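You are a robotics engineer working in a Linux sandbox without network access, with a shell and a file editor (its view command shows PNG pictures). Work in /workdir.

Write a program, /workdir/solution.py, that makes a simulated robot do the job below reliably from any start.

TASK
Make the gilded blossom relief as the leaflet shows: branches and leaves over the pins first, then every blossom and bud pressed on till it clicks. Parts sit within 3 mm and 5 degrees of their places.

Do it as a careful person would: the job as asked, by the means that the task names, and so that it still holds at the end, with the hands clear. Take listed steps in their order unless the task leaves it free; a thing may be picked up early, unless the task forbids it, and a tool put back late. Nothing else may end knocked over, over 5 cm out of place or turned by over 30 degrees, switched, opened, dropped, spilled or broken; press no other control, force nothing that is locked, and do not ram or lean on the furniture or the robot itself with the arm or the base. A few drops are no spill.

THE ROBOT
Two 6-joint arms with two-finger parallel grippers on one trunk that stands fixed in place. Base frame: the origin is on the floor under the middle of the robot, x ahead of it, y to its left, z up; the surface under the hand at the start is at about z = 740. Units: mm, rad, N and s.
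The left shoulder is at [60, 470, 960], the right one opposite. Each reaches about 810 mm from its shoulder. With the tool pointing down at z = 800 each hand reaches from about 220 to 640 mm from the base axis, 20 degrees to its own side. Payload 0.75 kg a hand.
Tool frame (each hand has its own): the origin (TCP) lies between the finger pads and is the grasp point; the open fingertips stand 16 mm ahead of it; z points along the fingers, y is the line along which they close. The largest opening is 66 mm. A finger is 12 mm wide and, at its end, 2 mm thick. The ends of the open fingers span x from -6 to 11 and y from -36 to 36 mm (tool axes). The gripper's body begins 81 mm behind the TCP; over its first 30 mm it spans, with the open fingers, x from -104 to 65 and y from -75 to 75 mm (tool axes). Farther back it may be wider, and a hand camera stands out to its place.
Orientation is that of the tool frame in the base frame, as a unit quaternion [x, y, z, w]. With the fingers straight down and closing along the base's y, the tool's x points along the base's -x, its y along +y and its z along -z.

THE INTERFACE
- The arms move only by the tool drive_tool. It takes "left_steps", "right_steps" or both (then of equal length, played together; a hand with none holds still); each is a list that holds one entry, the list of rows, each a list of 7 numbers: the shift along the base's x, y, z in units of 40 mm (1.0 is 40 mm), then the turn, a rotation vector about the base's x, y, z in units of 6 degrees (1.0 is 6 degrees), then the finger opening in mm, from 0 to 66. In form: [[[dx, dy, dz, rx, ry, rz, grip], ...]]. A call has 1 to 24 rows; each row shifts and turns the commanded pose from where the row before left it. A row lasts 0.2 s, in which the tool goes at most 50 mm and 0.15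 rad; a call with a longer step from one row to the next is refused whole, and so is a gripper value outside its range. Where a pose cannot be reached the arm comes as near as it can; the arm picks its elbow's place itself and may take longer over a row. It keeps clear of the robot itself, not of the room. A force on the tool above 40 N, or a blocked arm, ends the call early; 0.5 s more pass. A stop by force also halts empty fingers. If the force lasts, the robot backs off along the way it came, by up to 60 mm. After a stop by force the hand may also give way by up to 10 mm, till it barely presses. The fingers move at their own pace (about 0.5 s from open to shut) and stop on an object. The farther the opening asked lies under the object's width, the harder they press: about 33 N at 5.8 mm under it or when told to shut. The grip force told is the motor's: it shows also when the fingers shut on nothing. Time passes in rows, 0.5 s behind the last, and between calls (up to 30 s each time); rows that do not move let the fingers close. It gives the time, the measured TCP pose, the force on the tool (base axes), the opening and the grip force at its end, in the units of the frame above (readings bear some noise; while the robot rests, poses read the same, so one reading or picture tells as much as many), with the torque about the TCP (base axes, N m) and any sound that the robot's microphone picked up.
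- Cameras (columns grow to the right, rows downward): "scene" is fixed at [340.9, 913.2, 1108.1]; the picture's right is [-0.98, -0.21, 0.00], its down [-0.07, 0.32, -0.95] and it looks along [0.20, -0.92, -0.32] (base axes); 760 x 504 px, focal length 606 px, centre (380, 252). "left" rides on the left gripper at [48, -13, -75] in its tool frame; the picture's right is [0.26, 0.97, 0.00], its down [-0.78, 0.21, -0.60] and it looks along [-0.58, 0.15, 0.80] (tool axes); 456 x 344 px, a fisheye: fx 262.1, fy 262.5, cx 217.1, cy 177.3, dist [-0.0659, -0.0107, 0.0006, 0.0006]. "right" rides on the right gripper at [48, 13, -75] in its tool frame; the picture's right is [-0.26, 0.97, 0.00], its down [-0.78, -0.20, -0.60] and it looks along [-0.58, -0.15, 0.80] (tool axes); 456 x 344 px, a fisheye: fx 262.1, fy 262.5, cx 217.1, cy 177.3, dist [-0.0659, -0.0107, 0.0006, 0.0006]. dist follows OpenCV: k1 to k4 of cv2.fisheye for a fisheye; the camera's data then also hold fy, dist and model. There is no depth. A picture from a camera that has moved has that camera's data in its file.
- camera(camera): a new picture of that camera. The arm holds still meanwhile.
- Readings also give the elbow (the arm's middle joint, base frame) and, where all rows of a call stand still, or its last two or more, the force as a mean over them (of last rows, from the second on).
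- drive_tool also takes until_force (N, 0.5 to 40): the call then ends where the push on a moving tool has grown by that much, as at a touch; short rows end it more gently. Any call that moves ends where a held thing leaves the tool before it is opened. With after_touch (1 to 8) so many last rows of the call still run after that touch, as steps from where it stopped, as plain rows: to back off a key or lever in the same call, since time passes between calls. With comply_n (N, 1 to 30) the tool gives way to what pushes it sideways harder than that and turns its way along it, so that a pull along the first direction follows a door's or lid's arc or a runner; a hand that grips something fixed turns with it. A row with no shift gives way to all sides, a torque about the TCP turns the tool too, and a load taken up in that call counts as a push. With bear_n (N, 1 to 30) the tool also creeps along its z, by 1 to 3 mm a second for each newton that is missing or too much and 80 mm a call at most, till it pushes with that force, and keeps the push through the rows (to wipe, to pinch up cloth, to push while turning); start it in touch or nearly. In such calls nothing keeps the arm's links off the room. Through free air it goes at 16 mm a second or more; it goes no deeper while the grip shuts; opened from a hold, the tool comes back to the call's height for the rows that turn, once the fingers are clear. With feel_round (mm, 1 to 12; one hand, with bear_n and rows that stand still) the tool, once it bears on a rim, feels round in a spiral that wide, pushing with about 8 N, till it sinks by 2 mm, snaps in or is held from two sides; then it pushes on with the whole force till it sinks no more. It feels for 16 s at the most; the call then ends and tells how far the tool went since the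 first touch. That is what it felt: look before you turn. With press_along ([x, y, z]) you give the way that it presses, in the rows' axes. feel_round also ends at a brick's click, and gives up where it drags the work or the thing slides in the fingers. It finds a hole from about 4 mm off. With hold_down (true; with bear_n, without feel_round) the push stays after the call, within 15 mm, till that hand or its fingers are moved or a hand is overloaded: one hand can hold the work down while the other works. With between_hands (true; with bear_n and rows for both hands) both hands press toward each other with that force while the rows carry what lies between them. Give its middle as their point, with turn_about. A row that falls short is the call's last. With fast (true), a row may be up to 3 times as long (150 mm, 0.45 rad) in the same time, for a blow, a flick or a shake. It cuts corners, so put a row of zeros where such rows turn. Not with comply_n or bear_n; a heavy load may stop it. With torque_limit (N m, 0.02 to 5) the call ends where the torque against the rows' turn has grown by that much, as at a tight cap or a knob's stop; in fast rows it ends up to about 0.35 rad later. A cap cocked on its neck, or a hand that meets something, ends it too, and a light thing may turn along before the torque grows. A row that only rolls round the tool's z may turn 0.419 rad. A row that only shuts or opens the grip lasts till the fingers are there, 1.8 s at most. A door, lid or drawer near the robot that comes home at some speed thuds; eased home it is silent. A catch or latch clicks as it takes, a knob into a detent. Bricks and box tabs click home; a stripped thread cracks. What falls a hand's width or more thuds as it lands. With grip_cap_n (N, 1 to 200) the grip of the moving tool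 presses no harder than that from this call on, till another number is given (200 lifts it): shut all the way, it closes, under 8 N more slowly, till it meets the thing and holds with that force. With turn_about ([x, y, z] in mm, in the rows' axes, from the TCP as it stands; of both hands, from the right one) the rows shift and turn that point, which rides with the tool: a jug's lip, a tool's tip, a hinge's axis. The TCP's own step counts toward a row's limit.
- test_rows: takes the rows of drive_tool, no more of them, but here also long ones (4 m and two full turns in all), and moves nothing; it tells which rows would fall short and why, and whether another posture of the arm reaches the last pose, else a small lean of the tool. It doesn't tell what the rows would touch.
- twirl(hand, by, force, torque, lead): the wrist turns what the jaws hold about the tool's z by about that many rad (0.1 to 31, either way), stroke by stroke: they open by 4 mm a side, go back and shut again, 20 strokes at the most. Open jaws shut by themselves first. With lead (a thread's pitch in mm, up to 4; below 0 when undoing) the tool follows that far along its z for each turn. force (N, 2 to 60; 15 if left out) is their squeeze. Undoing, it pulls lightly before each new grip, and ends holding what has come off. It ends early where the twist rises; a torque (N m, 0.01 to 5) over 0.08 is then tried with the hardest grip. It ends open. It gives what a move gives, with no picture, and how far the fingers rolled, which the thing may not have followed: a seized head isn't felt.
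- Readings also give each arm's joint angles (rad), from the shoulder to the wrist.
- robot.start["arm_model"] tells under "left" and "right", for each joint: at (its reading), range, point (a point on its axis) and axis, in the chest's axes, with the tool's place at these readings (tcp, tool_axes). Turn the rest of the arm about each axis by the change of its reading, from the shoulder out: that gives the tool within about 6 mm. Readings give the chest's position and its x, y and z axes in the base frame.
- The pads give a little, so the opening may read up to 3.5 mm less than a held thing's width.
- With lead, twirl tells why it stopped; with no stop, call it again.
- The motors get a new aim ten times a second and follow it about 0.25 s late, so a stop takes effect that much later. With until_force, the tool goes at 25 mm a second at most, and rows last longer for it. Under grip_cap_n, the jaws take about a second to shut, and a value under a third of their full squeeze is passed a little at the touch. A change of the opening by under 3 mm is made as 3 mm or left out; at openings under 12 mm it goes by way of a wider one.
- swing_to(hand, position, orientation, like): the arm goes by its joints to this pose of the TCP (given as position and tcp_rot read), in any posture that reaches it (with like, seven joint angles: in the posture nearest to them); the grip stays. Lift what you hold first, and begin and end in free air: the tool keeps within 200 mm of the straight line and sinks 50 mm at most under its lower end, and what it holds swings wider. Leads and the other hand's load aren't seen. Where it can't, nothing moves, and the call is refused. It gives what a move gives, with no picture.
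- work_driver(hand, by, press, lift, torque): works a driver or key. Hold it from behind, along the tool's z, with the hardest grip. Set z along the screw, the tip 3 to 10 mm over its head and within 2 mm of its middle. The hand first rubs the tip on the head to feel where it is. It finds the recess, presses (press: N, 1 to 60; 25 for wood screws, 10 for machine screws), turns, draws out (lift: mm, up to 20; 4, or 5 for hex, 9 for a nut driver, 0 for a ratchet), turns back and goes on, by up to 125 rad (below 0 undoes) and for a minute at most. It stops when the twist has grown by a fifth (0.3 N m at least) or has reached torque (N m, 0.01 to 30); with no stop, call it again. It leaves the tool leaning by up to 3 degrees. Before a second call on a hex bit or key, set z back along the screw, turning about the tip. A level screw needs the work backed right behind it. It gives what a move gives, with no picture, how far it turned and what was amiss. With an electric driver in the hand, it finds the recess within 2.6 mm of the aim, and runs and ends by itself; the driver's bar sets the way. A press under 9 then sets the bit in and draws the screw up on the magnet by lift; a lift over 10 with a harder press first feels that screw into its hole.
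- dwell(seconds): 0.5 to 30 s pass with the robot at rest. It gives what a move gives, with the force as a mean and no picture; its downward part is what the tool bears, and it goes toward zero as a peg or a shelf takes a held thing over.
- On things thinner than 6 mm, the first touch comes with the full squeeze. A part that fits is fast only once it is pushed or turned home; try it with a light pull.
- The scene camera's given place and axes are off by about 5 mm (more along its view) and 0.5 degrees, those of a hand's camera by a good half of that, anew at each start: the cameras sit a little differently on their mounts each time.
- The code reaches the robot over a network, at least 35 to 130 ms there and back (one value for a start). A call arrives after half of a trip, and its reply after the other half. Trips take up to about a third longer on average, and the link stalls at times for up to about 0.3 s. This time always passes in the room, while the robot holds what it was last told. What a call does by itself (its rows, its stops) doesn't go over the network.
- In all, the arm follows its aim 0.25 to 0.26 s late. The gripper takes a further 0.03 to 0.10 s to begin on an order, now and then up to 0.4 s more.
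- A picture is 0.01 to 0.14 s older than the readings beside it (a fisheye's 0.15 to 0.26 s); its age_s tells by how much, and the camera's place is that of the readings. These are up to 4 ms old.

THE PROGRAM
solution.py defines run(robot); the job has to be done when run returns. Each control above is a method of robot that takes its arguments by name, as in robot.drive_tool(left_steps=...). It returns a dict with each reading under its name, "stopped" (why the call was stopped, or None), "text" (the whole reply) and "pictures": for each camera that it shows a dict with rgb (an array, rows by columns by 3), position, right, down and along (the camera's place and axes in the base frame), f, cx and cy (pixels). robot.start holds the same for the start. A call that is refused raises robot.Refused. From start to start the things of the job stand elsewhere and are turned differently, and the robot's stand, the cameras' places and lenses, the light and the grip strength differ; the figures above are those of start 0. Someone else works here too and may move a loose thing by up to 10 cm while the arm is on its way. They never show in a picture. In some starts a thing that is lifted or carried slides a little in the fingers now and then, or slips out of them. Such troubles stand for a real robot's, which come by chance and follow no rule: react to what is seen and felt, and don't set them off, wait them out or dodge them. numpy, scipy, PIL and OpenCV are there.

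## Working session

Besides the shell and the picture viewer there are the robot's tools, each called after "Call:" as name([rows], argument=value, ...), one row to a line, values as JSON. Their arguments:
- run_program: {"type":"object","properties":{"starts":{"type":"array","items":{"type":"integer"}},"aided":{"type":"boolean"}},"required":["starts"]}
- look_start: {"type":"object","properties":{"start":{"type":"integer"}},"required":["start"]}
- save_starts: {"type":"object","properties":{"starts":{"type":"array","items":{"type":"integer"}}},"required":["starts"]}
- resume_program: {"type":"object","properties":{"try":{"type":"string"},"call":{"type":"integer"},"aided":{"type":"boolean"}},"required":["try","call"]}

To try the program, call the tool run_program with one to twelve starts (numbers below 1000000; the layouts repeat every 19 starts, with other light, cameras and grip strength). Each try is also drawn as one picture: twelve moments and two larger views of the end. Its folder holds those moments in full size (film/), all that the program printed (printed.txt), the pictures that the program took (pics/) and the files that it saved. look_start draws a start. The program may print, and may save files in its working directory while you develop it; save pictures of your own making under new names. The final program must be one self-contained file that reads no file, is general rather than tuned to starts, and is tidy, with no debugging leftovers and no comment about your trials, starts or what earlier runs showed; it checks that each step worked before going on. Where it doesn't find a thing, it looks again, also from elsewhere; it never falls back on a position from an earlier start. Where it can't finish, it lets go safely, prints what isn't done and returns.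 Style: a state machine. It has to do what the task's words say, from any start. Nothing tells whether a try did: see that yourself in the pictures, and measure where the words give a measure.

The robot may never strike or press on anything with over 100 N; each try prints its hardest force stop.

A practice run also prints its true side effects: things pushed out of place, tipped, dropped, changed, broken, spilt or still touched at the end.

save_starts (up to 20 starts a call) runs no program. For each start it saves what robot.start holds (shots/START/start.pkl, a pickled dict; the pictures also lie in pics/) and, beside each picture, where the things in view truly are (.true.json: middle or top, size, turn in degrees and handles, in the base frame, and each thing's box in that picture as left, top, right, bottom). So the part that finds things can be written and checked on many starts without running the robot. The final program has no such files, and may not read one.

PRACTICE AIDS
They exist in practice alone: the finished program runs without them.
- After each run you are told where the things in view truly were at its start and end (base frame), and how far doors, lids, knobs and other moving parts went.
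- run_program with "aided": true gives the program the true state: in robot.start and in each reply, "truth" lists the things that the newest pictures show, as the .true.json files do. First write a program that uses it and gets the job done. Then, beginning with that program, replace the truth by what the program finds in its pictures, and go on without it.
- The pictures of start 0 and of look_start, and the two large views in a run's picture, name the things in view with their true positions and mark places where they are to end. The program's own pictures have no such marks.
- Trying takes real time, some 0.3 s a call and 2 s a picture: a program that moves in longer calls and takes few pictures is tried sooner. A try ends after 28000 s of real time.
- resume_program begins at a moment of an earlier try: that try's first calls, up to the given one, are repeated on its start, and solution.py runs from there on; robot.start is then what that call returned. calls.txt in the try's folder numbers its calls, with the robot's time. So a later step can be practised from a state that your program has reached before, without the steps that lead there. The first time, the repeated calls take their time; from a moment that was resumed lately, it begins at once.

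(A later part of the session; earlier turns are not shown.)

```bash
cd /workdir; cp dev/relief.py dev/good_022.py; cat > dev/tr <<'E'
#!/bin/bash
grep -vE "parts|refit True|^(PLAN_PULL|CHOOSE|CARRY|ALIGN|INSERT|FASTEN|CHECK|GAUGE)|heard: snap" /workdir/runs/$1*/trace.txt | cut -c1-400
E
chmod +x dev/tr; dev/tr 022_start8 | sed -n '/thick branch at/,$p' | grep -v "panel True 0.[89]" | head -190
```

```text
PICK #159 t213 sb0 left thick branch [325 285 741] tilt 0 -> thick branch at (-75, -52)
    shut 12.7
  v42 held 0.93 314 w12.7 [0.7 0.2 0.5 0.1 0.1 -0.3]
  v43 held 0.97 331 w12.7 [-0.4 -0.3 0.0 0.0 0.1 -0.2]
  v44 held 0.92 306 w12.7 [0.1 -0.2 0.0 0.0 -0.0 -0.2]
    [-1.2 0.4 41.3] [-2.2 -0.3 38.6] [-0.3 -0.2 38.8] [-0.0 -0.2 39.8] [0.1 -0.2 39.8] [-0.4 -0.4 37.3]F1 [-1.4 -0.3 34.2]F2 [-1.2 -0.3 31.8]F2 [-1.0 -0.3 29.3]F3 [-0.2 0.1 27.5]F3 [-0.0 -0.1 25.2]F2 [-0.3 -0.2 22.3]F1 [-0.2 -0.2 20.3]F2 end[-0.5 -0.1 19.5]
  v45 check thick branch at (-75, -52) True 0.96 342 [0.7 0.6 0.2 0.3 0.2 0.0]
PICK #196 t251 sb0 left long branch [618 304 740] tilt 25 -> long branch at (48, 29)
    shut 10.1
  v48 held 0.96 256 w10.1 [1.2 0.4 0.0 1.5 -0.1 -0.4]
  v49 held 0.93 252 w10.1 [-0.1 -0.1 -0.1 0.0 -0.0 0.0]
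  v50 held 0.89 233 w10.1 [0.2 -0.2 -0.1 0.1 0.2 -0.3]
    [-2.1 0.2 40.6] [-1.4 0.0 42.1] [-1.7 -0.2 38.5] [-0.0 0.0 39.5] [0.2 0.0 40.3] [0.2 -0.0 40.3] [-1.4 -0.4 36.7]F-0 [-1.2 -0.3 33.5]F2 [-1.6 0.3 32.5]F2 [-1.3 0.1 28.7]F2 [-0.0 0.1 28.2]F1 [0.1 0.1 25.9]F-1 [0.1 -0.3 24.2]F3 [-0.1 0.1 21.8]F2 [-0.0 0.2 20.4]F2 end[0.0 0.6 19.9]
  v51 check long branch at (48, 29) True 0.97 430 [-0.1 -0.4 -0.4 -0.2 0.5 -0.4]
PICK #238 t297 sb0 left forked branch [463 480 740] tilt 0 -> forked branch at (-82, 25)
    shut 10.1
  v54 held 0.90 223 w10.1 [0.5 0.2 -0.4 0.1 0.7 -0.5]
  v55 held 0.92 228 w10.1 [0.0 0.1 -0.0 -0.0 0.0 -0.2]
  v56 held 0.94 220 w10.1 [0.2 0.5 -0.1 -0.0 0.2 -0.3]
    [-1.8 0.6 42.0] [-1.5 0.3 39.2] [-1.3 0.3 39.3] [-1.2 0.3 39.2] [0.4 0.2 37.1]F1 [1.8 -0.1 36.7]F1 [-0.3 -0.0 34.2]F1 [-1.5 -0.7 31.5]F1 [-0.5 -0.7 29.5]F2 [-1.1 -0.1 26.8]F3 [-0.9 -0.3 23.5]F3 [-1.0 -0.3 20.1]F4 end[-0.6 -0.4 19.6]
  v57 check forked branch at (-82, 25) True 0.97 482 [-0.2 0.1 -0.6 -0.2 -0.5 -0.8]
PICK #277 t338 sb0 left bent branch [468 297 740] tilt 18 -> bent branch at (58, -52)
    shut 9.8
  v60 held 0.91 273 w9.8 [0.3 -0.4 -1.0 0.9 3.1 -0.4]
  v61 held 0.90 262 w9.8 [-0.1 -0.1 0.0 0.0 0.1 -0.1]
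  v62 held 0.89 280 w9.8 [-0.2 -0.1 0.3 -0.0 -0.0 0.1]
    [-1.7 0.8 40.8] [-1.3 -0.0 40.6] [-0.9 -0.2 39.5] [-1.0 -0.5 36.6]F-2 [-1.5 -0.5 32.9]F0 [-1.6 -0.9 30.2]F2 [-1.6 -0.8 30.0]F2 [-0.7 -0.2 29.2]F2 [-0.4 -0.2 26.7]F2 [-0.1 -0.1 24.5]F0 [-0.1 -0.1 24.2]F1 [0.1 -0.2 20.6]F2 end[-0.3 0.1 20.4]
  v63 check bent branch at (58, -52) True 0.95 404 [0.2 -0.9 -0.1 -0.4 -0.1 0.5]
INSPECT #319 t383 sb0
PICK #325 t389 sb0 left leaf rosette [639 396 740] tilt 10 -> leaf rosette at (-40, -87)
  v66 refit False 0.10 19 [0.0 0.0 0.0 0.0 0.0 0.0]
  v67 panel False 0.00 0 [373.2 -33.9 738.8 -94.4]  
PICK #331 t398 sb1 left leaf rosette [639 385 739] tilt 10 -> leaf rosette at (-40, -87)
    shut 33.1
  v70 held 0.95 228 w33.1 [-0.0 -0.2 0.3 2.2 -0.5 -1.0]
  v71 held 0.95 226 w33.1 [0.0 0.1 0.0 -0.1 -0.0 0.2]
  v72 held 0.93 222 w33.1 [-0.2 -0.4 -0.0 0.2 0.0 -0.3]
    [-1.3 0.6 42.4] [-2.3 -0.1 37.9] [-0.8 -0.2 39.1] [-1.5 -0.3 36.7]F2 [-0.9 -0.2 33.8]F2 [-0.4 -0.1 32.2]F2 [0.9 0.1 30.5]F2 [-0.9 -0.3 27.7]F1 [-0.8 -0.4 25.2]F3 [-0.9 -0.3 21.7]F1 [-0.3 -0.4 20.5]F2 end[-0.2 0.3 19.6]
  v73 check leaf rosette at (-40, -87) True 0.95 207 [-0.3 -1.0 -0.3 0.1 0.4 -0.7]
PICK #366 t434 sb0 left leaf rosette [701 304 739] tilt 25 -> leaf rosette at (-20, 60)
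    shut 33.1
  v76 held 0.98 183 w33.1 [-0.5 -0.3 -0.0 0.9 -0.0 -0.6]
  v77 held 0.96 172 w33.1 [0.0 0.2 -0.0 -0.1 0.0 0.0]
  v78 held 0.97 169 w33.1 [-0.2 -0.0 -0.1 0.1 -0.1 -0.1]
    [0.5 0.2 42.9] [-0.5 -0.0 38.8] [-1.7 -0.0 35.8]F2 [-2.5 -0.8 32.2]F3 [-1.1 -0.6 27.8]F0 [-1.1 -0.6 25.1]F2 [-0.4 0.0 21.1]F2 [0.2 -0.2 19.3]F3 end[0.4 0.1 19.4]
  v79 check leaf rosette at (-20, 60) True 0.95 188 [0.1 -0.4 -0.3 0.3 0.2 -0.5]
PICK #403 t472 sb0 left leaf rosette [672 197 739] tilt 25 -> leaf rosette at (85, 0)
    shut 35.6
    shut 35.6
    shut 33.1
  v82 held 0.97 185 w33.1 [-0.4 0.1 -0.2 1.1 -0.6 -0.0]
  v83 held 0.97 180 w33.1 [0.1 -0.1 0.1 0.0 0.0 -0.0]
  v84 held 0.94 164 w33.1 [-0.1 0.1 -0.0 0.2 -0.2 -0.2]
    [-0.8 1.0 41.7] [-1.9 1.2 36.8] [-1.8 1.2 37.2] [-0.8 -0.6 40.8] [0.4 -0.5 41.5] [-2.6 -0.7 34.5]F-4 [-2.2 -0.0 29.2]F-1 [-1.1 -0.4 28.2]F4 [-0.4 -0.6 25.4]F1 [-0.4 -0.5 22.8]F2 [-0.4 -0.5 21.1]F3 [0.1 -0.2 19.6]F5 end[0.5 -0.1 19.9]
  v85 check leaf rosette at (85, 0) True 0.92 174 [-0.4 -0.4 -1.2 0.6 0.1 -0.4]
INSPECT #453 t525 sb0
  v86 check leaf rosette at (85, 0) False 0.00 0 [0.0 -0.0 0.0 0.0 0.0 0.0]
  v86 check leaf rosette at (-40, -87) False 0.44 52 [-0.4 0.1 0.1 0.4 0.4 -0.2]
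  v87 check leaf rosette at (-40, -87) False 0.00 0 [0.0 0.0 0.0 0.0 0.0 0.0]
PICK #462 t535 sb0 right white blossom [313 -293 740] tilt 0 -> white blossom at (25, -55)
    shut 32.1
  v91 held 0.87 176 w32.1 [-0.4 0.8 -0.1 -0.1 0.8 0.6]
  v92 held 0.92 184 w32.1 [1.0 -1.3 0.1 0.6 0.2 -0.9]
  v93 held 0.89 182 w32.1 [-0.1 0.2 -0.1 0.0 -0.1 -0.1]
    [-0.3 -0.2 39.0] [-0.0 -0.2 36.9]F2 [-1.1 -0.1 33.7]F2 [-0.9 0.0 31.2]F1 P7[-0.8 -0.1 28.9][2 2 8]!
    end[-0.8 0.0 28.9]
  v94 check white blossom at (25, -55) True 0.96 180 [-0.6 0.3 -0.7 0.8 -0.4 0.5]
PICK #494 t569 sb0 right white blossom [513 -262 740] tilt 10 -> white blossom at (75, 50)
    shut 32.2
  v97 held 0.92 180 w32.2 [-0.2 0.3 0.2 -0.4 1.1 0.5]
  v98 held 0.93 181 w32.2 [-0.5 -1.1 -0.5 0.8 0.0 -0.7]
  v98 panel True 0.74 807 [372.8 -33.1 739.1 -94.1] [-0.0 0.0 -0.1 0.2 0.3 -0.0] 
  v99 held 0.90 175 w32.2 [0.4 -0.6 0.1 0.6 0.1 -0.6]
  v99 panel True 0.67 742 [372.7 -33.1 739.0 -93.8] [-0.1 0.0 0.2 -0.2 -0.4 -0.2] 
    [-1.0 0.5 38.8] [-1.2 0.3 36.0]F1 [-0.4 -0.4 34.0]F2 [-0.0 -0.5 32.4]F2 [-0.0 -0.6 31.4]F3 P7[-0.5 -0.9 29.3][-0 -0 7] P12[-0.6 -0.8 28.2][1 2 13]!
    end[-1.1 -0.4 28.4]
  v100 panel True 0.74 1076 [372.9 -33.1 739.1 -94.1] [-0.2 -0.0 -0.5 0.2 -0.3 0.7] 
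  v100 check white blossom at (75, 50) True 0.95 176 [-0.2 0.8 1.8 0.5 0.1 -1.1]
PICK #530 t606 sb0 right white blossom [508 -400 739] tilt 10 -> white blossom at (-45, -35)
    shut 32.2
  v103 held 0.89 167 w32.2 [0.6 0.3 0.1 0.7 -0.3 -0.0]
  v104 held 0.92 169 w32.2 [-0.8 -0.1 -0.3 -0.0 -0.1 0.1]
  v105 held 0.94 174 w32.2 [0.4 -0.1 0.1 0.3 0.3 -0.4]
  v105 panel True 0.71 618 [371.6 -34.5 738.9 -94.2] [0.0 -0.1 -0.1 -1.4 -0.4 0.2] 
    [-2.2 -0.5 38.0] [-0.7 -0.6 39.1] [-0.3 -0.5 37.2]F1 [-0.8 -0.2 34.8]F2 [-0.4 0.0 32.9]F2 [-0.0 0.4 30.7]F2 P7[-1.1 -0.6 28.6][3 3 10]!
    end[-1.6 -0.3 28.7]
  v106 check white blossom at (-45, -35) True 0.95 175 [-0.5 0.3 0.4 -0.4 -0.4 -1.1]
PICK #565 t643 sb0 right white blossom [684 -333 740] tilt 25 -> white blossom at (-105, -70)
    shut 32.2
  v109 held 0.82 157 w32.2 [-0.7 0.7 -0.8 0.7 -0.3 -0.2]
  v110 held 0.85 156 w32.2 [0.2 -0.4 0.1 0.2 -0.1 -0.1]
  v111 held 0.88 143 w32.2 [-0.2 0.3 -0.1 -0.2 0.1 0.1]
  v111 panel True 0.72 463 [371.8 -35.2 739.1 -93.8] [-0.1 -0.2 0.1 0.5 -0.4 -0.0] 
    [-1.0 0.2 41.6] [-2.0 0.5 38.3] [-1.5 0.2 38.8] [0.3 0.1 39.8] [-0.7 -0.3 39.0] [-1.4 -0.9 36.2]F2 [-1.1 -0.7 34.6]F2 [-0.8 -0.1 32.0]F3 P7[-1.1 -0.3 30.7][4 9 9] P12[-2.3 -0.3 29.3][4 10 14]!
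    end[-3.2 0.2 29.3]
  v112 panel True 0.66 444 [370.8 -37.0 739.1 -93.6] [0.0 -0.0 0.3 2.0 -0.8 0.6] 
  v112 check white blossom at (-105, -70) True 0.98 175 [-0.1 0.1 2.7 -0.8 -0.4 -1.5]
PICK #601 t683 sb0 right white blossom [651 -129 740] tilt 38 -> [310 200]
    shut 32.2
SET_DOWN #611 t694 sb0
  v115 held 0.80 158 w32.2 [0.1 0.7 -0.3 0.1 -0.2 1.0]
PICK #624 t709 sb0 left white blossom [313 202 738] tilt 10 -> white blossom at (-75, 55)
    shut 32.1
  v119 held 0.84 154 w32.2 [-1.0 0.1 -0.0 -1.2 -0.2 -0.3]
  v120 held 0.91 165 w32.2 [0.7 -0.4 0.2 0.1 0.4 0.2]
  v121 held 0.93 167 w32.2 [0.2 0.3 -0.1 -0.1 0.4 0.4]
    [-0.4 0.1 41.8] [-1.8 -0.1 38.0] [-2.0 -0.1 38.2] [-0.3 -0.1 40.4] [-0.1 -0.2 39.8] [-0.3 -0.3 37.6]F1 [-1.3 -0.4 34.1]F3 [-0.8 -0.5 32.7]F1 [-0.5 -0.6 29.8]F2 P7[-1.3 -0.6 28.3][1 1 8]!
    end[-1.4 -0.2 28.6]
  v122 check white blossom at (-75, 55) True 0.98 177 [0.0 0.1 0.3 -0.5 -0.4 -1.1]
PICK #662 t752 sb0 right pink blossom [536 -324 740] tilt 10 -> pink blossom at (30, 85)
    shut 27.6
  v125 held 0.84 148 w27.6 [-0.1 -0.7 0.1 0.1 -0.0 0.3]
  v126 held 0.87 145 w27.6 [-0.8 1.1 0.1 -0.3 -0.1 0.3]
WITHDRAW #688 t783 sb0
    [-0.8 -0.9 41.6] [-1.0 -0.9 39.7] [-0.8 -0.3 39.5] [-0.9 0.1 36.5]F0 [-0.2 0.3 35.3]F5 [1.2 0.5 35.6]F2 [2.9 0.8 35.5]F5
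  v127 held 0.90 156 w27.6 [0.4 -0.6 0.2 0.3 0.0 -0.2]
    gauged -1.3
    [0.2 5.2 39.1] [0.3 5.1 36.4]F1 [1.7 4.4 35.0]F4 [1.6 4.3 34.9]F7
WITHDRAW #707 t802 sb1
    [-0.7 0.6 43.1] [-1.7 0.1 39.0] [-1.9 0.4 36.3]F2 [-0.1 -0.0 36.2]F4 [1.4 -0.2 36.1]F7 [1.4 -0.1 36.1]F5 [3.5 -0.2 36.2]F5
  v128 held 0.93 159 w27.6 [-0.9 1.1 -0.6 -0.1 -0.1 -0.1]
WITHDRAW #718 t812 sb2
    [-1.5 0.4 39.2] [-0.9 0.6 37.5]F-0 [-0.9 0.5 36.0]F6 [0.5 0.5 36.0]F8 [0.6 0.6 36.1]F4 [2.3 0.7 36.1]F5
  v129 held 0.86 153 w27.6 [0.5 0.2 0.4 -0.0 -0.0 0.0]
WITHDRAW #731 t825 sb3
    [-0.6 -1.4 39.4] [-0.7 0.3 39.6] [-0.9 -0.8 39.5] [-1.3 -0.7 36.9]F2 [-0.7 -1.1 36.0]F8 [-0.2 -1.1 36.0]F3 [1.6 -1.0 36.0]F5 [2.8 -1.1 36.0]F8
  v130 held 0.88 153 w27.6 [-0.2 0.3 0.0 -0.0 0.0 -0.0]
  v131 held 0.93 156 w27.6 [-0.9 0.1 -1.0 0.0 -0.1 -0.0]
    [-2.6 -0.6 43.0] [-2.0 -0.2 39.9] [-1.8 -0.6 38.3]F2 [-2.5 -0.3 35.7]F3 [-2.9 -1.1 31.9]F2 P7[-3.2 -1.7 30.9][3 2 6] P12[-3.4 -1.9 29.9][7 5 13]!
    end[-3.4 -1.8 29.9]
  v132 panel True 0.71 689 [371.0 -34.3 738.9 -93.7] [-0.2 -0.3 -0.3 -0.5 0.4 0.4] 
  v132 check pink blossom at (30, 85) True 0.94 149 [-0.1 1.4 1.2 0.9 0.2 -0.9]
PICK #752 t844 sb0 right pink blossom [463 -354 740] tilt 0 -> pink blossom at (90, -50)
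    shut 27.6
  v135 held 0.86 147 w27.6 [0.2 -0.2 0.2 -0.4 -0.4 -0.5]
  v136 held 0.85 144 w27.6 [0.2 -0.3 0.3 0.2 0.1 -0.3]
WITHDRAW #778 t872 sb0
    [-0.5 0.1 43.1] [-1.3 0.2 38.7] [-1.4 0.2 38.6] [-1.6 -0.0 38.7] [0.0 -0.3 40.0] [0.3 -0.4 37.7]F2 [0.2 -0.6 37.4]F14 [0.7 -0.3 37.3]F8 [1.9 -0.2 37.2]F7 [4.3 0.0 37.3]F8
  v137 held 0.79 134 w27.6 [-0.3 0.5 0.2 -0.1 -0.0 0.1]
    gauged 0.5
    [-0.8 4.6 39.6] [0.4 4.8 37.9]F0 [0.5 4.7 36.7]F11
  v138 held 0.85 145 w27.6 [0.0 -0.3 -0.2 0.0 0.0 0.0]
    [-1.5 -0.1 39.6] [0.1 -0.0 37.4]F3 [-1.9 -0.3 34.3]F4 [-2.0 -0.7 31.4]F1 P7[-1.4 -0.4 31.7][1 -2 9] P12[-1.1 -0.4 30.6][3 4 16]!
    end[-1.1 -0.3 30.6]
  v139 check pink blossom at (90, -50) True 0.95 155 [-0.8 -1.0 0.3 1.5 -0.4 1.5]
PICK #803 t896 sb0 right pink blossom [449 -251 740] tilt 0 -> pink blossom at (20, 8)
    shut 27.6
  v142 held 0.95 157 w27.6 [0.1 -0.5 0.2 0.3 0.9 -0.7]
  v143 held 0.96 159 w27.6 [0.7 0.4 -0.4 -0.2 0.2 0.2]
WITHDRAW #828 t922 sb0
    [0.1 0.4 39.3] [-1.2 0.3 38.4] [-1.2 0.2 39.2] [-1.0 0.3 37.4]F2 [0.6 -0.0 36.7]F7 [0.6 -0.0 36.7]F4 [2.1 0.1 36.8]F5 [4.0 0.2 36.6]F8
  v144 held 0.94 155 w27.6 [-0.2 0.1 0.1 -0.0 -0.0 -0.0]
    gauged -0.1
    [0.1 5.0 40.7] [-0.1 4.7 38.4]F-2 [-0.8 4.6 36.1]F1 [1.1 4.9 36.1]F8
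  v145 held 0.96 153 w27.6 [1.1 3.9 -0.2 -0.9 0.2 -0.1]
    [-2.0 0.1 38.6] [-1.3 0.1 35.8]F1 [-0.9 0.2 34.8]F6 [-0.9 0.2 34.6]F7 [-0.9 0.2 34.6]F8 [-0.2 -0.1 34.4]F11 [-0.2 0.0 30.7]F6 P7[-1.8 -0.2 29.8][-3 -6 11]!
    end[-1.8 -0.1 29.9]
  v146 check pink blossom at (20, 8) True 0.93 157 [-0.9 -1.3 0.1 1.0 -0.1 -0.7]
PICK #856 t949 sb0 right pink blossom [613 -201 740] tilt 25 -> pink blossom at (-88, -5)
    shut 27.6
  v149 held 0.69 116 w27.6* [-0.9 -0.6 -0.5 0.8 -1.3 -0.6]
  v150 held 0.76 133 w27.6 [0.4 -0.1 -0.1 0.3 -0.1 -0.2]
  v151 held 0.79 108 w27.6 [0.5 1.1 0.0 -1.4 0.8 1.1]
    [-1.0 -0.1 42.3] [-1.3 -0.5 42.0] [-0.7 0.4 39.9] [0.5 0.9 38.6]F3 [-0.3 1.1 36.4]F2 [-0.6 0.6 33.5]F2 [-0.5 0.4 31.5]F2 P7[-2.5 2.0 31.0][2 -1 7] P12[-2.5 2.0 29.9][6 5 13]!
    end[-2.4 2.2 29.8]
  v152 check pink blossom at (-88, -5) True 0.94 146 [0.3 0.3 0.4 -0.1 -0.6 -0.9]
PICK #896 t989 sb0 right pink blossom [596 -290 740] tilt 25 -> pink blossom at (-125, 36)
    shut 27.6
  v155 held 0.70 127 w27.6* [0.5 -0.1 0.8 2.1 0.7 -1.2]
  v156 held 0.76 131 w27.6 [-0.7 -0.4 -0.7 -0.5 -0.2 0.4]
  v157 held 0.76 129 w27.6 [-0.2 0.2 -0.0 -0.4 -0.1 0.3]
    [-1.1 -1.0 41.8] [-1.2 0.1 39.6] [-0.0 0.1 37.8]F2 [0.7 0.0 37.9]F2 [-0.8 0.1 34.1]F1 [-0.4 -0.1 33.4]F2 [-0.9 0.2 30.8]F1 P7[-2.0 0.6 29.0][7 9 11]!
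    end[-1.9 0.7 29.1]
  v158 check pink blossom at (-125, 36) True 0.91 155 [0.1 0.2 1.4 -0.1 -0.7 -1.6]
PICK #933 t1028 sb0 right bud [379 -214 740] tilt 0 -> bud at (85, 0)
    shut 14.4
  v161 held 0.90 46 w14.4 [1.0 -0.2 0.0 -0.1 0.7 -0.7]
  v162 held 0.92 47 w14.4 [0.5 -0.1 0.0 0.1 0.1 0.0]
    gauged 0.0
    [0.0 5.3 40.8] [0.1 5.4 38.1]F2 [0.3 4.7 36.4]F6 [1.3 4.8 36.2]F10
  v163 held 0.88 42 w14.4 [0.1 -1.0 -0.0 0.1 -0.0 0.0]
  v163 panel True 0.70 729 [370.6 -36.5 737.4 -92.9] [-0.1 0.1 0.0 0.1 -0.5 0.3] 
    [-0.3 -0.3 39.6] [-0.4 -0.3 36.7]F2 [-0.9 0.1 34.0]F2 [-1.5 -0.2 31.4]F3 P7[-1.1 -0.1 30.6][3 2 10] P12[-1.0 -0.3 29.6][1 0 17]!
    end[-1.1 -0.2 29.6]
  v164 check bud at (85, 0) True 0.67 60 [0.7 0.3 0.0 0.8 0.0 -0.8]
PICK #971 t1066 sb0 right bud [596 -245 740] tilt 18 -> bud at (-40, -87)
    shut 14.6
  v167 held 0.93 50 w14.6 [0.6 -1.1 -0.0 1.7 1.7 -1.9]
  v168 held 0.87 45 w14.6 [-0.6 -0.3 -0.0 0.8 0.2 -0.9]
  v168 panel True 0.65 655 [370.7 -36.1 737.3 -93.0] [0.1 0.0 0.2 -1.1 0.5 -0.4] 
```

```bash
cd /workdir; dev/tr 022_start3 | grep -v "panel False\|panel True 0.[89]" | head -120
```

```text
CALIBRATE #0 t0 sb0
  v5 panel True 0.73 103 [549.9 -7.5 739.1 -91.0] [0.0 0.0 -0.2 -0.1 -0.1 -0.1] [0.0 -0.1 -0.1 -2.6 -2.0 0.5]
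PICK #50 t83 sb0 right white blossom [348 -91 739] tilt 0 -> [510 -500]
    shut 32.2
SET_DOWN #59 t93 sb0
  v19 held 0.91 172 w32.2 [0.3 -0.5 -0.2 0.4 0.3 -0.7]
PICK #72 t108 sb0 right pink blossom [376 -180 739] tilt 0 -> [385 -275]
    shut 27.4
SET_DOWN #81 t118 sb0
  v23 held 0.90 146 w27.4 [-0.7 -1.1 0.1 -0.6 1.2 0.1]
SLIDE #94 t131 sb0 right [ 25. -55.] [-110 6 0] from [557.8 -15.0 739.4 -91.8] expect [451.2 -18.9] -102 tilt 25
    shut 6.7
    [12 8 -6]w7 [13 5 -5]w7 [11 2 -5]w7 [10 5 -7]w7 [11 6 -7]w7 [10 7 -8]w7 [10 6 -8]w7 [9 4 -7]w7 [4 1 -10]w7
PICK #116 t156 sb0 right pink blossom [434 -229 739] tilt 0 -> [460 -275]
    shut 27.4
SET_DOWN #128 t168 sb0
  v29 held 0.93 142 w27.4 [-0.5 1.2 -0.2 -0.5 0.4 0.8]
SLIDE #141 t181 sb0 left [ 25. -55.] [-83 -28 0] from [446.1 -13.7 739.4 -99.9] expect [363.1 -40.4] -98 tilt 18
    shut 6.7
    [10 -9 -5]w7 [10 -5 -4]w7 [5 -3 -6]w7 [8 -6 -6]w7 [8 -5 -9]w7 [7 -4 -8]w7 [2 1 -8]w7
SLIDE #163 t210 sb0 right [85.  0.] [30 8 0] from [341.8 -40.4 738.8 -98.1] expect [359.6 -31.9] -90 tilt 0
    shut 6.7
    [-10 -10 7]w7 [-8 -3 -1]w7 [-6 -3 0]w7 [-3 -2 -5]w7
PICK #181 t237 sb1 left thick branch [480 257 739] tilt 0 -> thick branch at (-75, -52)
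    shut 12.3
   #193 drive_tool stopped in row 3 (left hand): the held thing left the tool; the commanded pose is now the measured one []
RECOVER #193 t255 sb1
PICK #196 t258 sb2 left long branch [633 328 739] tilt 25 -> long branch at (48, 29)
    shut 10.1
  v40 held 0.88 228 w10.1 [0.8 0.0 -0.4 0.1 -0.2 -0.1]
  v41 held 0.89 228 w10.1 [0.1 0.2 0.1 -0.0 -0.0 -0.0]
  v42 held 0.87 218 w10.1 [0.1 0.6 -0.0 0.0 0.1 -0.3]
    [0.4 1.5 44.1] [-2.0 0.6 40.5] [-2.6 -0.5 40.0] [-0.6 -0.2 42.5] [0.4 -0.4 41.1] [0.5 -0.5 41.1] [0.1 -0.4 40.4] [-1.9 -0.5 37.5] [-1.6 -0.5 34.5]F2 [-1.0 0.2 30.6]F1 [0.4 0.2 30.2]F2 [-0.4 0.5 28.6]F2 [0.1 0.3 28.0]F3 [-0.0 0.2 26.7]F3 [-0.1 0.1 26.4]F2 [-0.0 0.4 25.0]F2 [0.2 0.4 23.0]F4 [0.1 0.5 20.2]F5 end[0.1 0.1 19.7]
  v43 check long branch at (48, 29) True 0.96 410 [0.4 -0.4 0.6 0.0 0.1 -0.5]
PICK #239 t306 sb0 left forked branch [509 474 739] tilt 0 -> forked branch at (-82, 25)
    shut 10.1
  v46 held 0.92 229 w10.1 [0.6 -0.1 -0.3 0.3 0.7 -0.3]
  v47 held 0.92 228 w10.1 [-0.2 -0.3 -0.1 0.0 -0.0 -0.1]
  v48 held 0.94 231 w10.1 [0.2 -0.1 -0.4 0.1 0.1 -0.2]
    [0.3 0.6 43.7] [-0.7 -0.9 42.5] [-0.4 -0.9 40.4] [-0.6 -0.0 39.0] [-0.4 -0.1 36.5]F2 [-0.7 0.1 33.7]F2 [-0.9 0.2 30.5]F2 [-1.3 0.2 27.3]F3 [-1.4 0.1 24.5]F2 [-1.4 0.2 21.5]F1 [-0.4 0.1 19.8]F2 end[0.1 -0.4 20.0]
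  v49 check forked branch at (-82, 25) True 0.96 457 [-0.1 0.1 -0.1 0.3 -0.2 -0.0]
PICK #278 t349 sb0 left bent branch [398 297 739] tilt 18 -> bent branch at (58, -52)
    shut 9.8
  v52 held 0.89 304 w9.5 [-0.4 1.7 -0.3 -2.2 1.7 -0.8]
  v53 held 0.85 290 w9.5 [-0.1 -0.1 0.0 -0.1 -0.0 0.2]
  v54 held 0.89 311 w9.5 [-0.0 -0.1 0.0 -0.0 -0.0 -0.1]
    [-0.7 -0.6 42.2] [-1.2 0.4 38.0] [-2.4 0.7 36.6] [-1.4 0.1 38.6] [-0.6 -1.6 39.4] [0.0 -1.7 37.6]F1 [0.8 0.3 37.4]F2 [-1.4 0.4 34.1]F1 [0.1 0.8 33.3]F2 [-1.4 -0.0 31.3]F3 [-1.2 -0.3 30.3]F2 [-0.5 -0.2 29.4]F2 [0.5 0.2 27.5]F2 [0.3 0.0 26.1]F2 [0.3 0.0 26.0]F-1 [0.2 0.2 24.3]F3 [0.3 -0.0 22.2]F3 [0.1 0.2 20.3]F4 end[-0.0 -0.3 19.7]
  v55 check bent branch at (58, -52) True 0.99 357 [0.4 -0.9 0.4 0.7 -0.1 -1.1]
SEARCH #325 t401 sb1
PICK #343 t426 sb1 left thick branch [470 242 739] tilt 0 -> thick branch at (-75, -52)
  v63 refit False 0.46 150 [0.0 0.0 0.0 0.0 0.0 0.0]
SEARCH #353 t445 sb3
PICK #405 t518 sb3 left thick branch [477 246 740] tilt 0 -> thick branch at (-75, -52)
  v83 refit False 0.43 142 [0.0 0.0 0.0 0.0 0.0 0.0]
SEARCH #416 t542 sb5
  v91 panel True 0.78 35 [374.1 -35.9 739.5 -91.8] [0.0 -0.0 -0.2 0.4 2.1 -0.1] 
PICK #434 t566 sb5 left thick branch [470 243 740] tilt 18 -> thick branch at (-75, -52)
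  v92 refit False 0.56 156 [0.0 0.0 0.0 0.0 0.0 0.0]
SEARCH #443 t583 sb7
PICK #461 t608 sb7 left thick branch [469 243 740] tilt 10 -> thick branch at (-75, -52)
  v101 refit False 0.56 166 [0.0 0.0 0.0 0.0 0.0 0.0]
SEARCH #471 t628 sb9
PICK #523 t700 sb9 left thick branch [474 240 740] tilt 18 -> thick branch at (-75, -52)
  v121 refit False 0.56 154 [0.0 0.0 0.0 0.0 0.0 0.0]
SEARCH #534 t726 sb11
  v129 panel True 0.77 36 [374.0 -36.0 740.1 -91.8] [0.0 -0.0 -0.2 0.5 2.1 -0.0] 
PICK #552 t750 sb11 left thick branch [469 243 740] tilt 0 -> thick branch at (-75, -52)
  v130 refit False 0.50 160 [0.0 0.0 0.0 0.0 0.0 0.0]
SEARCH #561 t767 sb13
PUT_BACK #579 t792 sb13
PLAN_PUSH #579 t792 sb0
SLIDE #579 t792 sb0 right [  15.  -109.1] [80 9 0] from [371.1 -35.6 740.2 -91.6] expect [450.7 -26.8] -92 tilt 0
    shut 0.0
    [-5 -7 3]w0 [-11 -10 7]w0 [-10 -5 4]w0 [-8 -4 3]w0 [-11 -6 5]w0 [-11 -6 5]w0 [-12 -11 8]w0
PLAN_PUSH #602 t830 sb0
SLIDE #602 t830 sb0 right [  30.  -109.1] [78 16 0] from [452.8 -35.8 740.3 -93.9] expect [531.3 -20.0] -94 tilt 10
    shut 0.0
    [-8 -9 7]w0 [-11 -10 10]w0 [-11 -6 5]w0 [-12 -5 4]w0 [-12 -7 5]w0 [-13 -7 5]w0 [-13 -8 7]w0
PLAN_PUSH #622 t851 sb0
SLIDE #622 t851 sb0 right [  90.  -109.1] [29 9 0] from [530.0 -27.8 740.3 -95.3] expect [555.2 -13.9] -93 tilt 0
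    shut 0.0
    [-12 -10 7]w0 [-12 -9 6]w0 [-12 -7 6]w0 [-8 -3 -1]w0
PLAN_PUSH #639 t869 sb0
FINISH #639 t869 sb0
```

View /workdir/runs/022_start8/film.png

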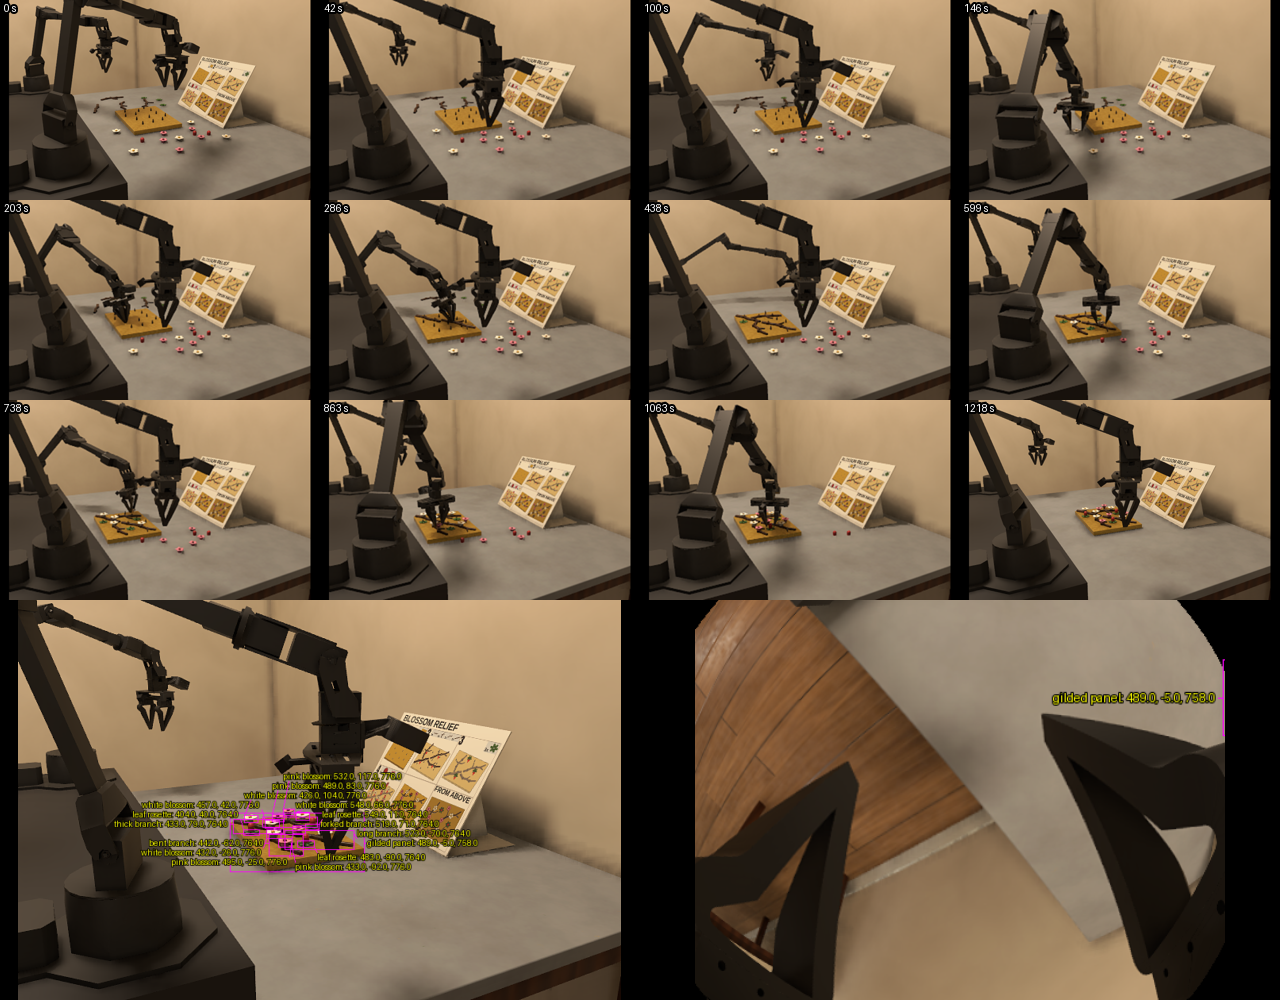

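```bash
cd /workdir; ls; ls dev dev/src; wc -l dev/src/*; ls runs | tail -30
```

```text
dev
pics
runs
shots
solution.py
start0
dev:
__pycache__
a.png
b.png
ba.py
ba2.py
build.py
data0.pkl
data0.py
dbg.py
e1.py
ed.py
ex.py
ex2.py
fing.py
fing2.py
fit0.pkl
fit0.py
fit1.pkl
fit1.py
fit2.py
geo.py
good_022.py
kin0.py
leaf.py
leaf2.py
leaflet0.png
leaflet1.png
leaflet10.png
leaflet11.png
leaflet12.png
leaflet13.png
leaflet14.png
leaflet15.png
leaflet16.png
leaflet17.png
leaflet18.png
leaflet2.png
leaflet3.png
leaflet4.png
leaflet5.png
leaflet6.png
leaflet7.png
leaflet8.png
leaflet9.png
m0.png
m1.png
m2.png
m3.png
m4.png
mont.py
ortho.py
parts.py
parts2.py
plot.py
rec.py
ref.png
relief.py
replay.py
sol_trace.py
src
stiff.py
stiff2.py
t1.py
t2.py
t3.py
t4.py
t5.py
t6.py
t7.py
t8.py
t9.py
tr
tracer.py
truth.py
vis0.py
vis1.py
xlib.py

dev/src:
a_geometry.py
b_shapes.py
c_vision.py
d_arm.py
e_scene.py
f_plan.py
g_job.py
   95 dev/src/a_geometry.py
  173 dev/src/b_shapes.py
  191 dev/src/c_vision.py
  185 dev/src/d_arm.py
  261 dev/src/e_scene.py
  264 dev/src/f_plan.py
  532 dev/src/g_job.py
 1701 total
002_start1
003_start0
004_start0
005_start4
005_start6
006_start4
007_start4
008_start0
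009_start1
009_start2
009_start3
010_start7
011_start7
012_start7
013_start7
014_start7
015_start7
016_start7
017_start7
018_start7
019_start3
020_start3
021_start3
022_start3
022_start8
```

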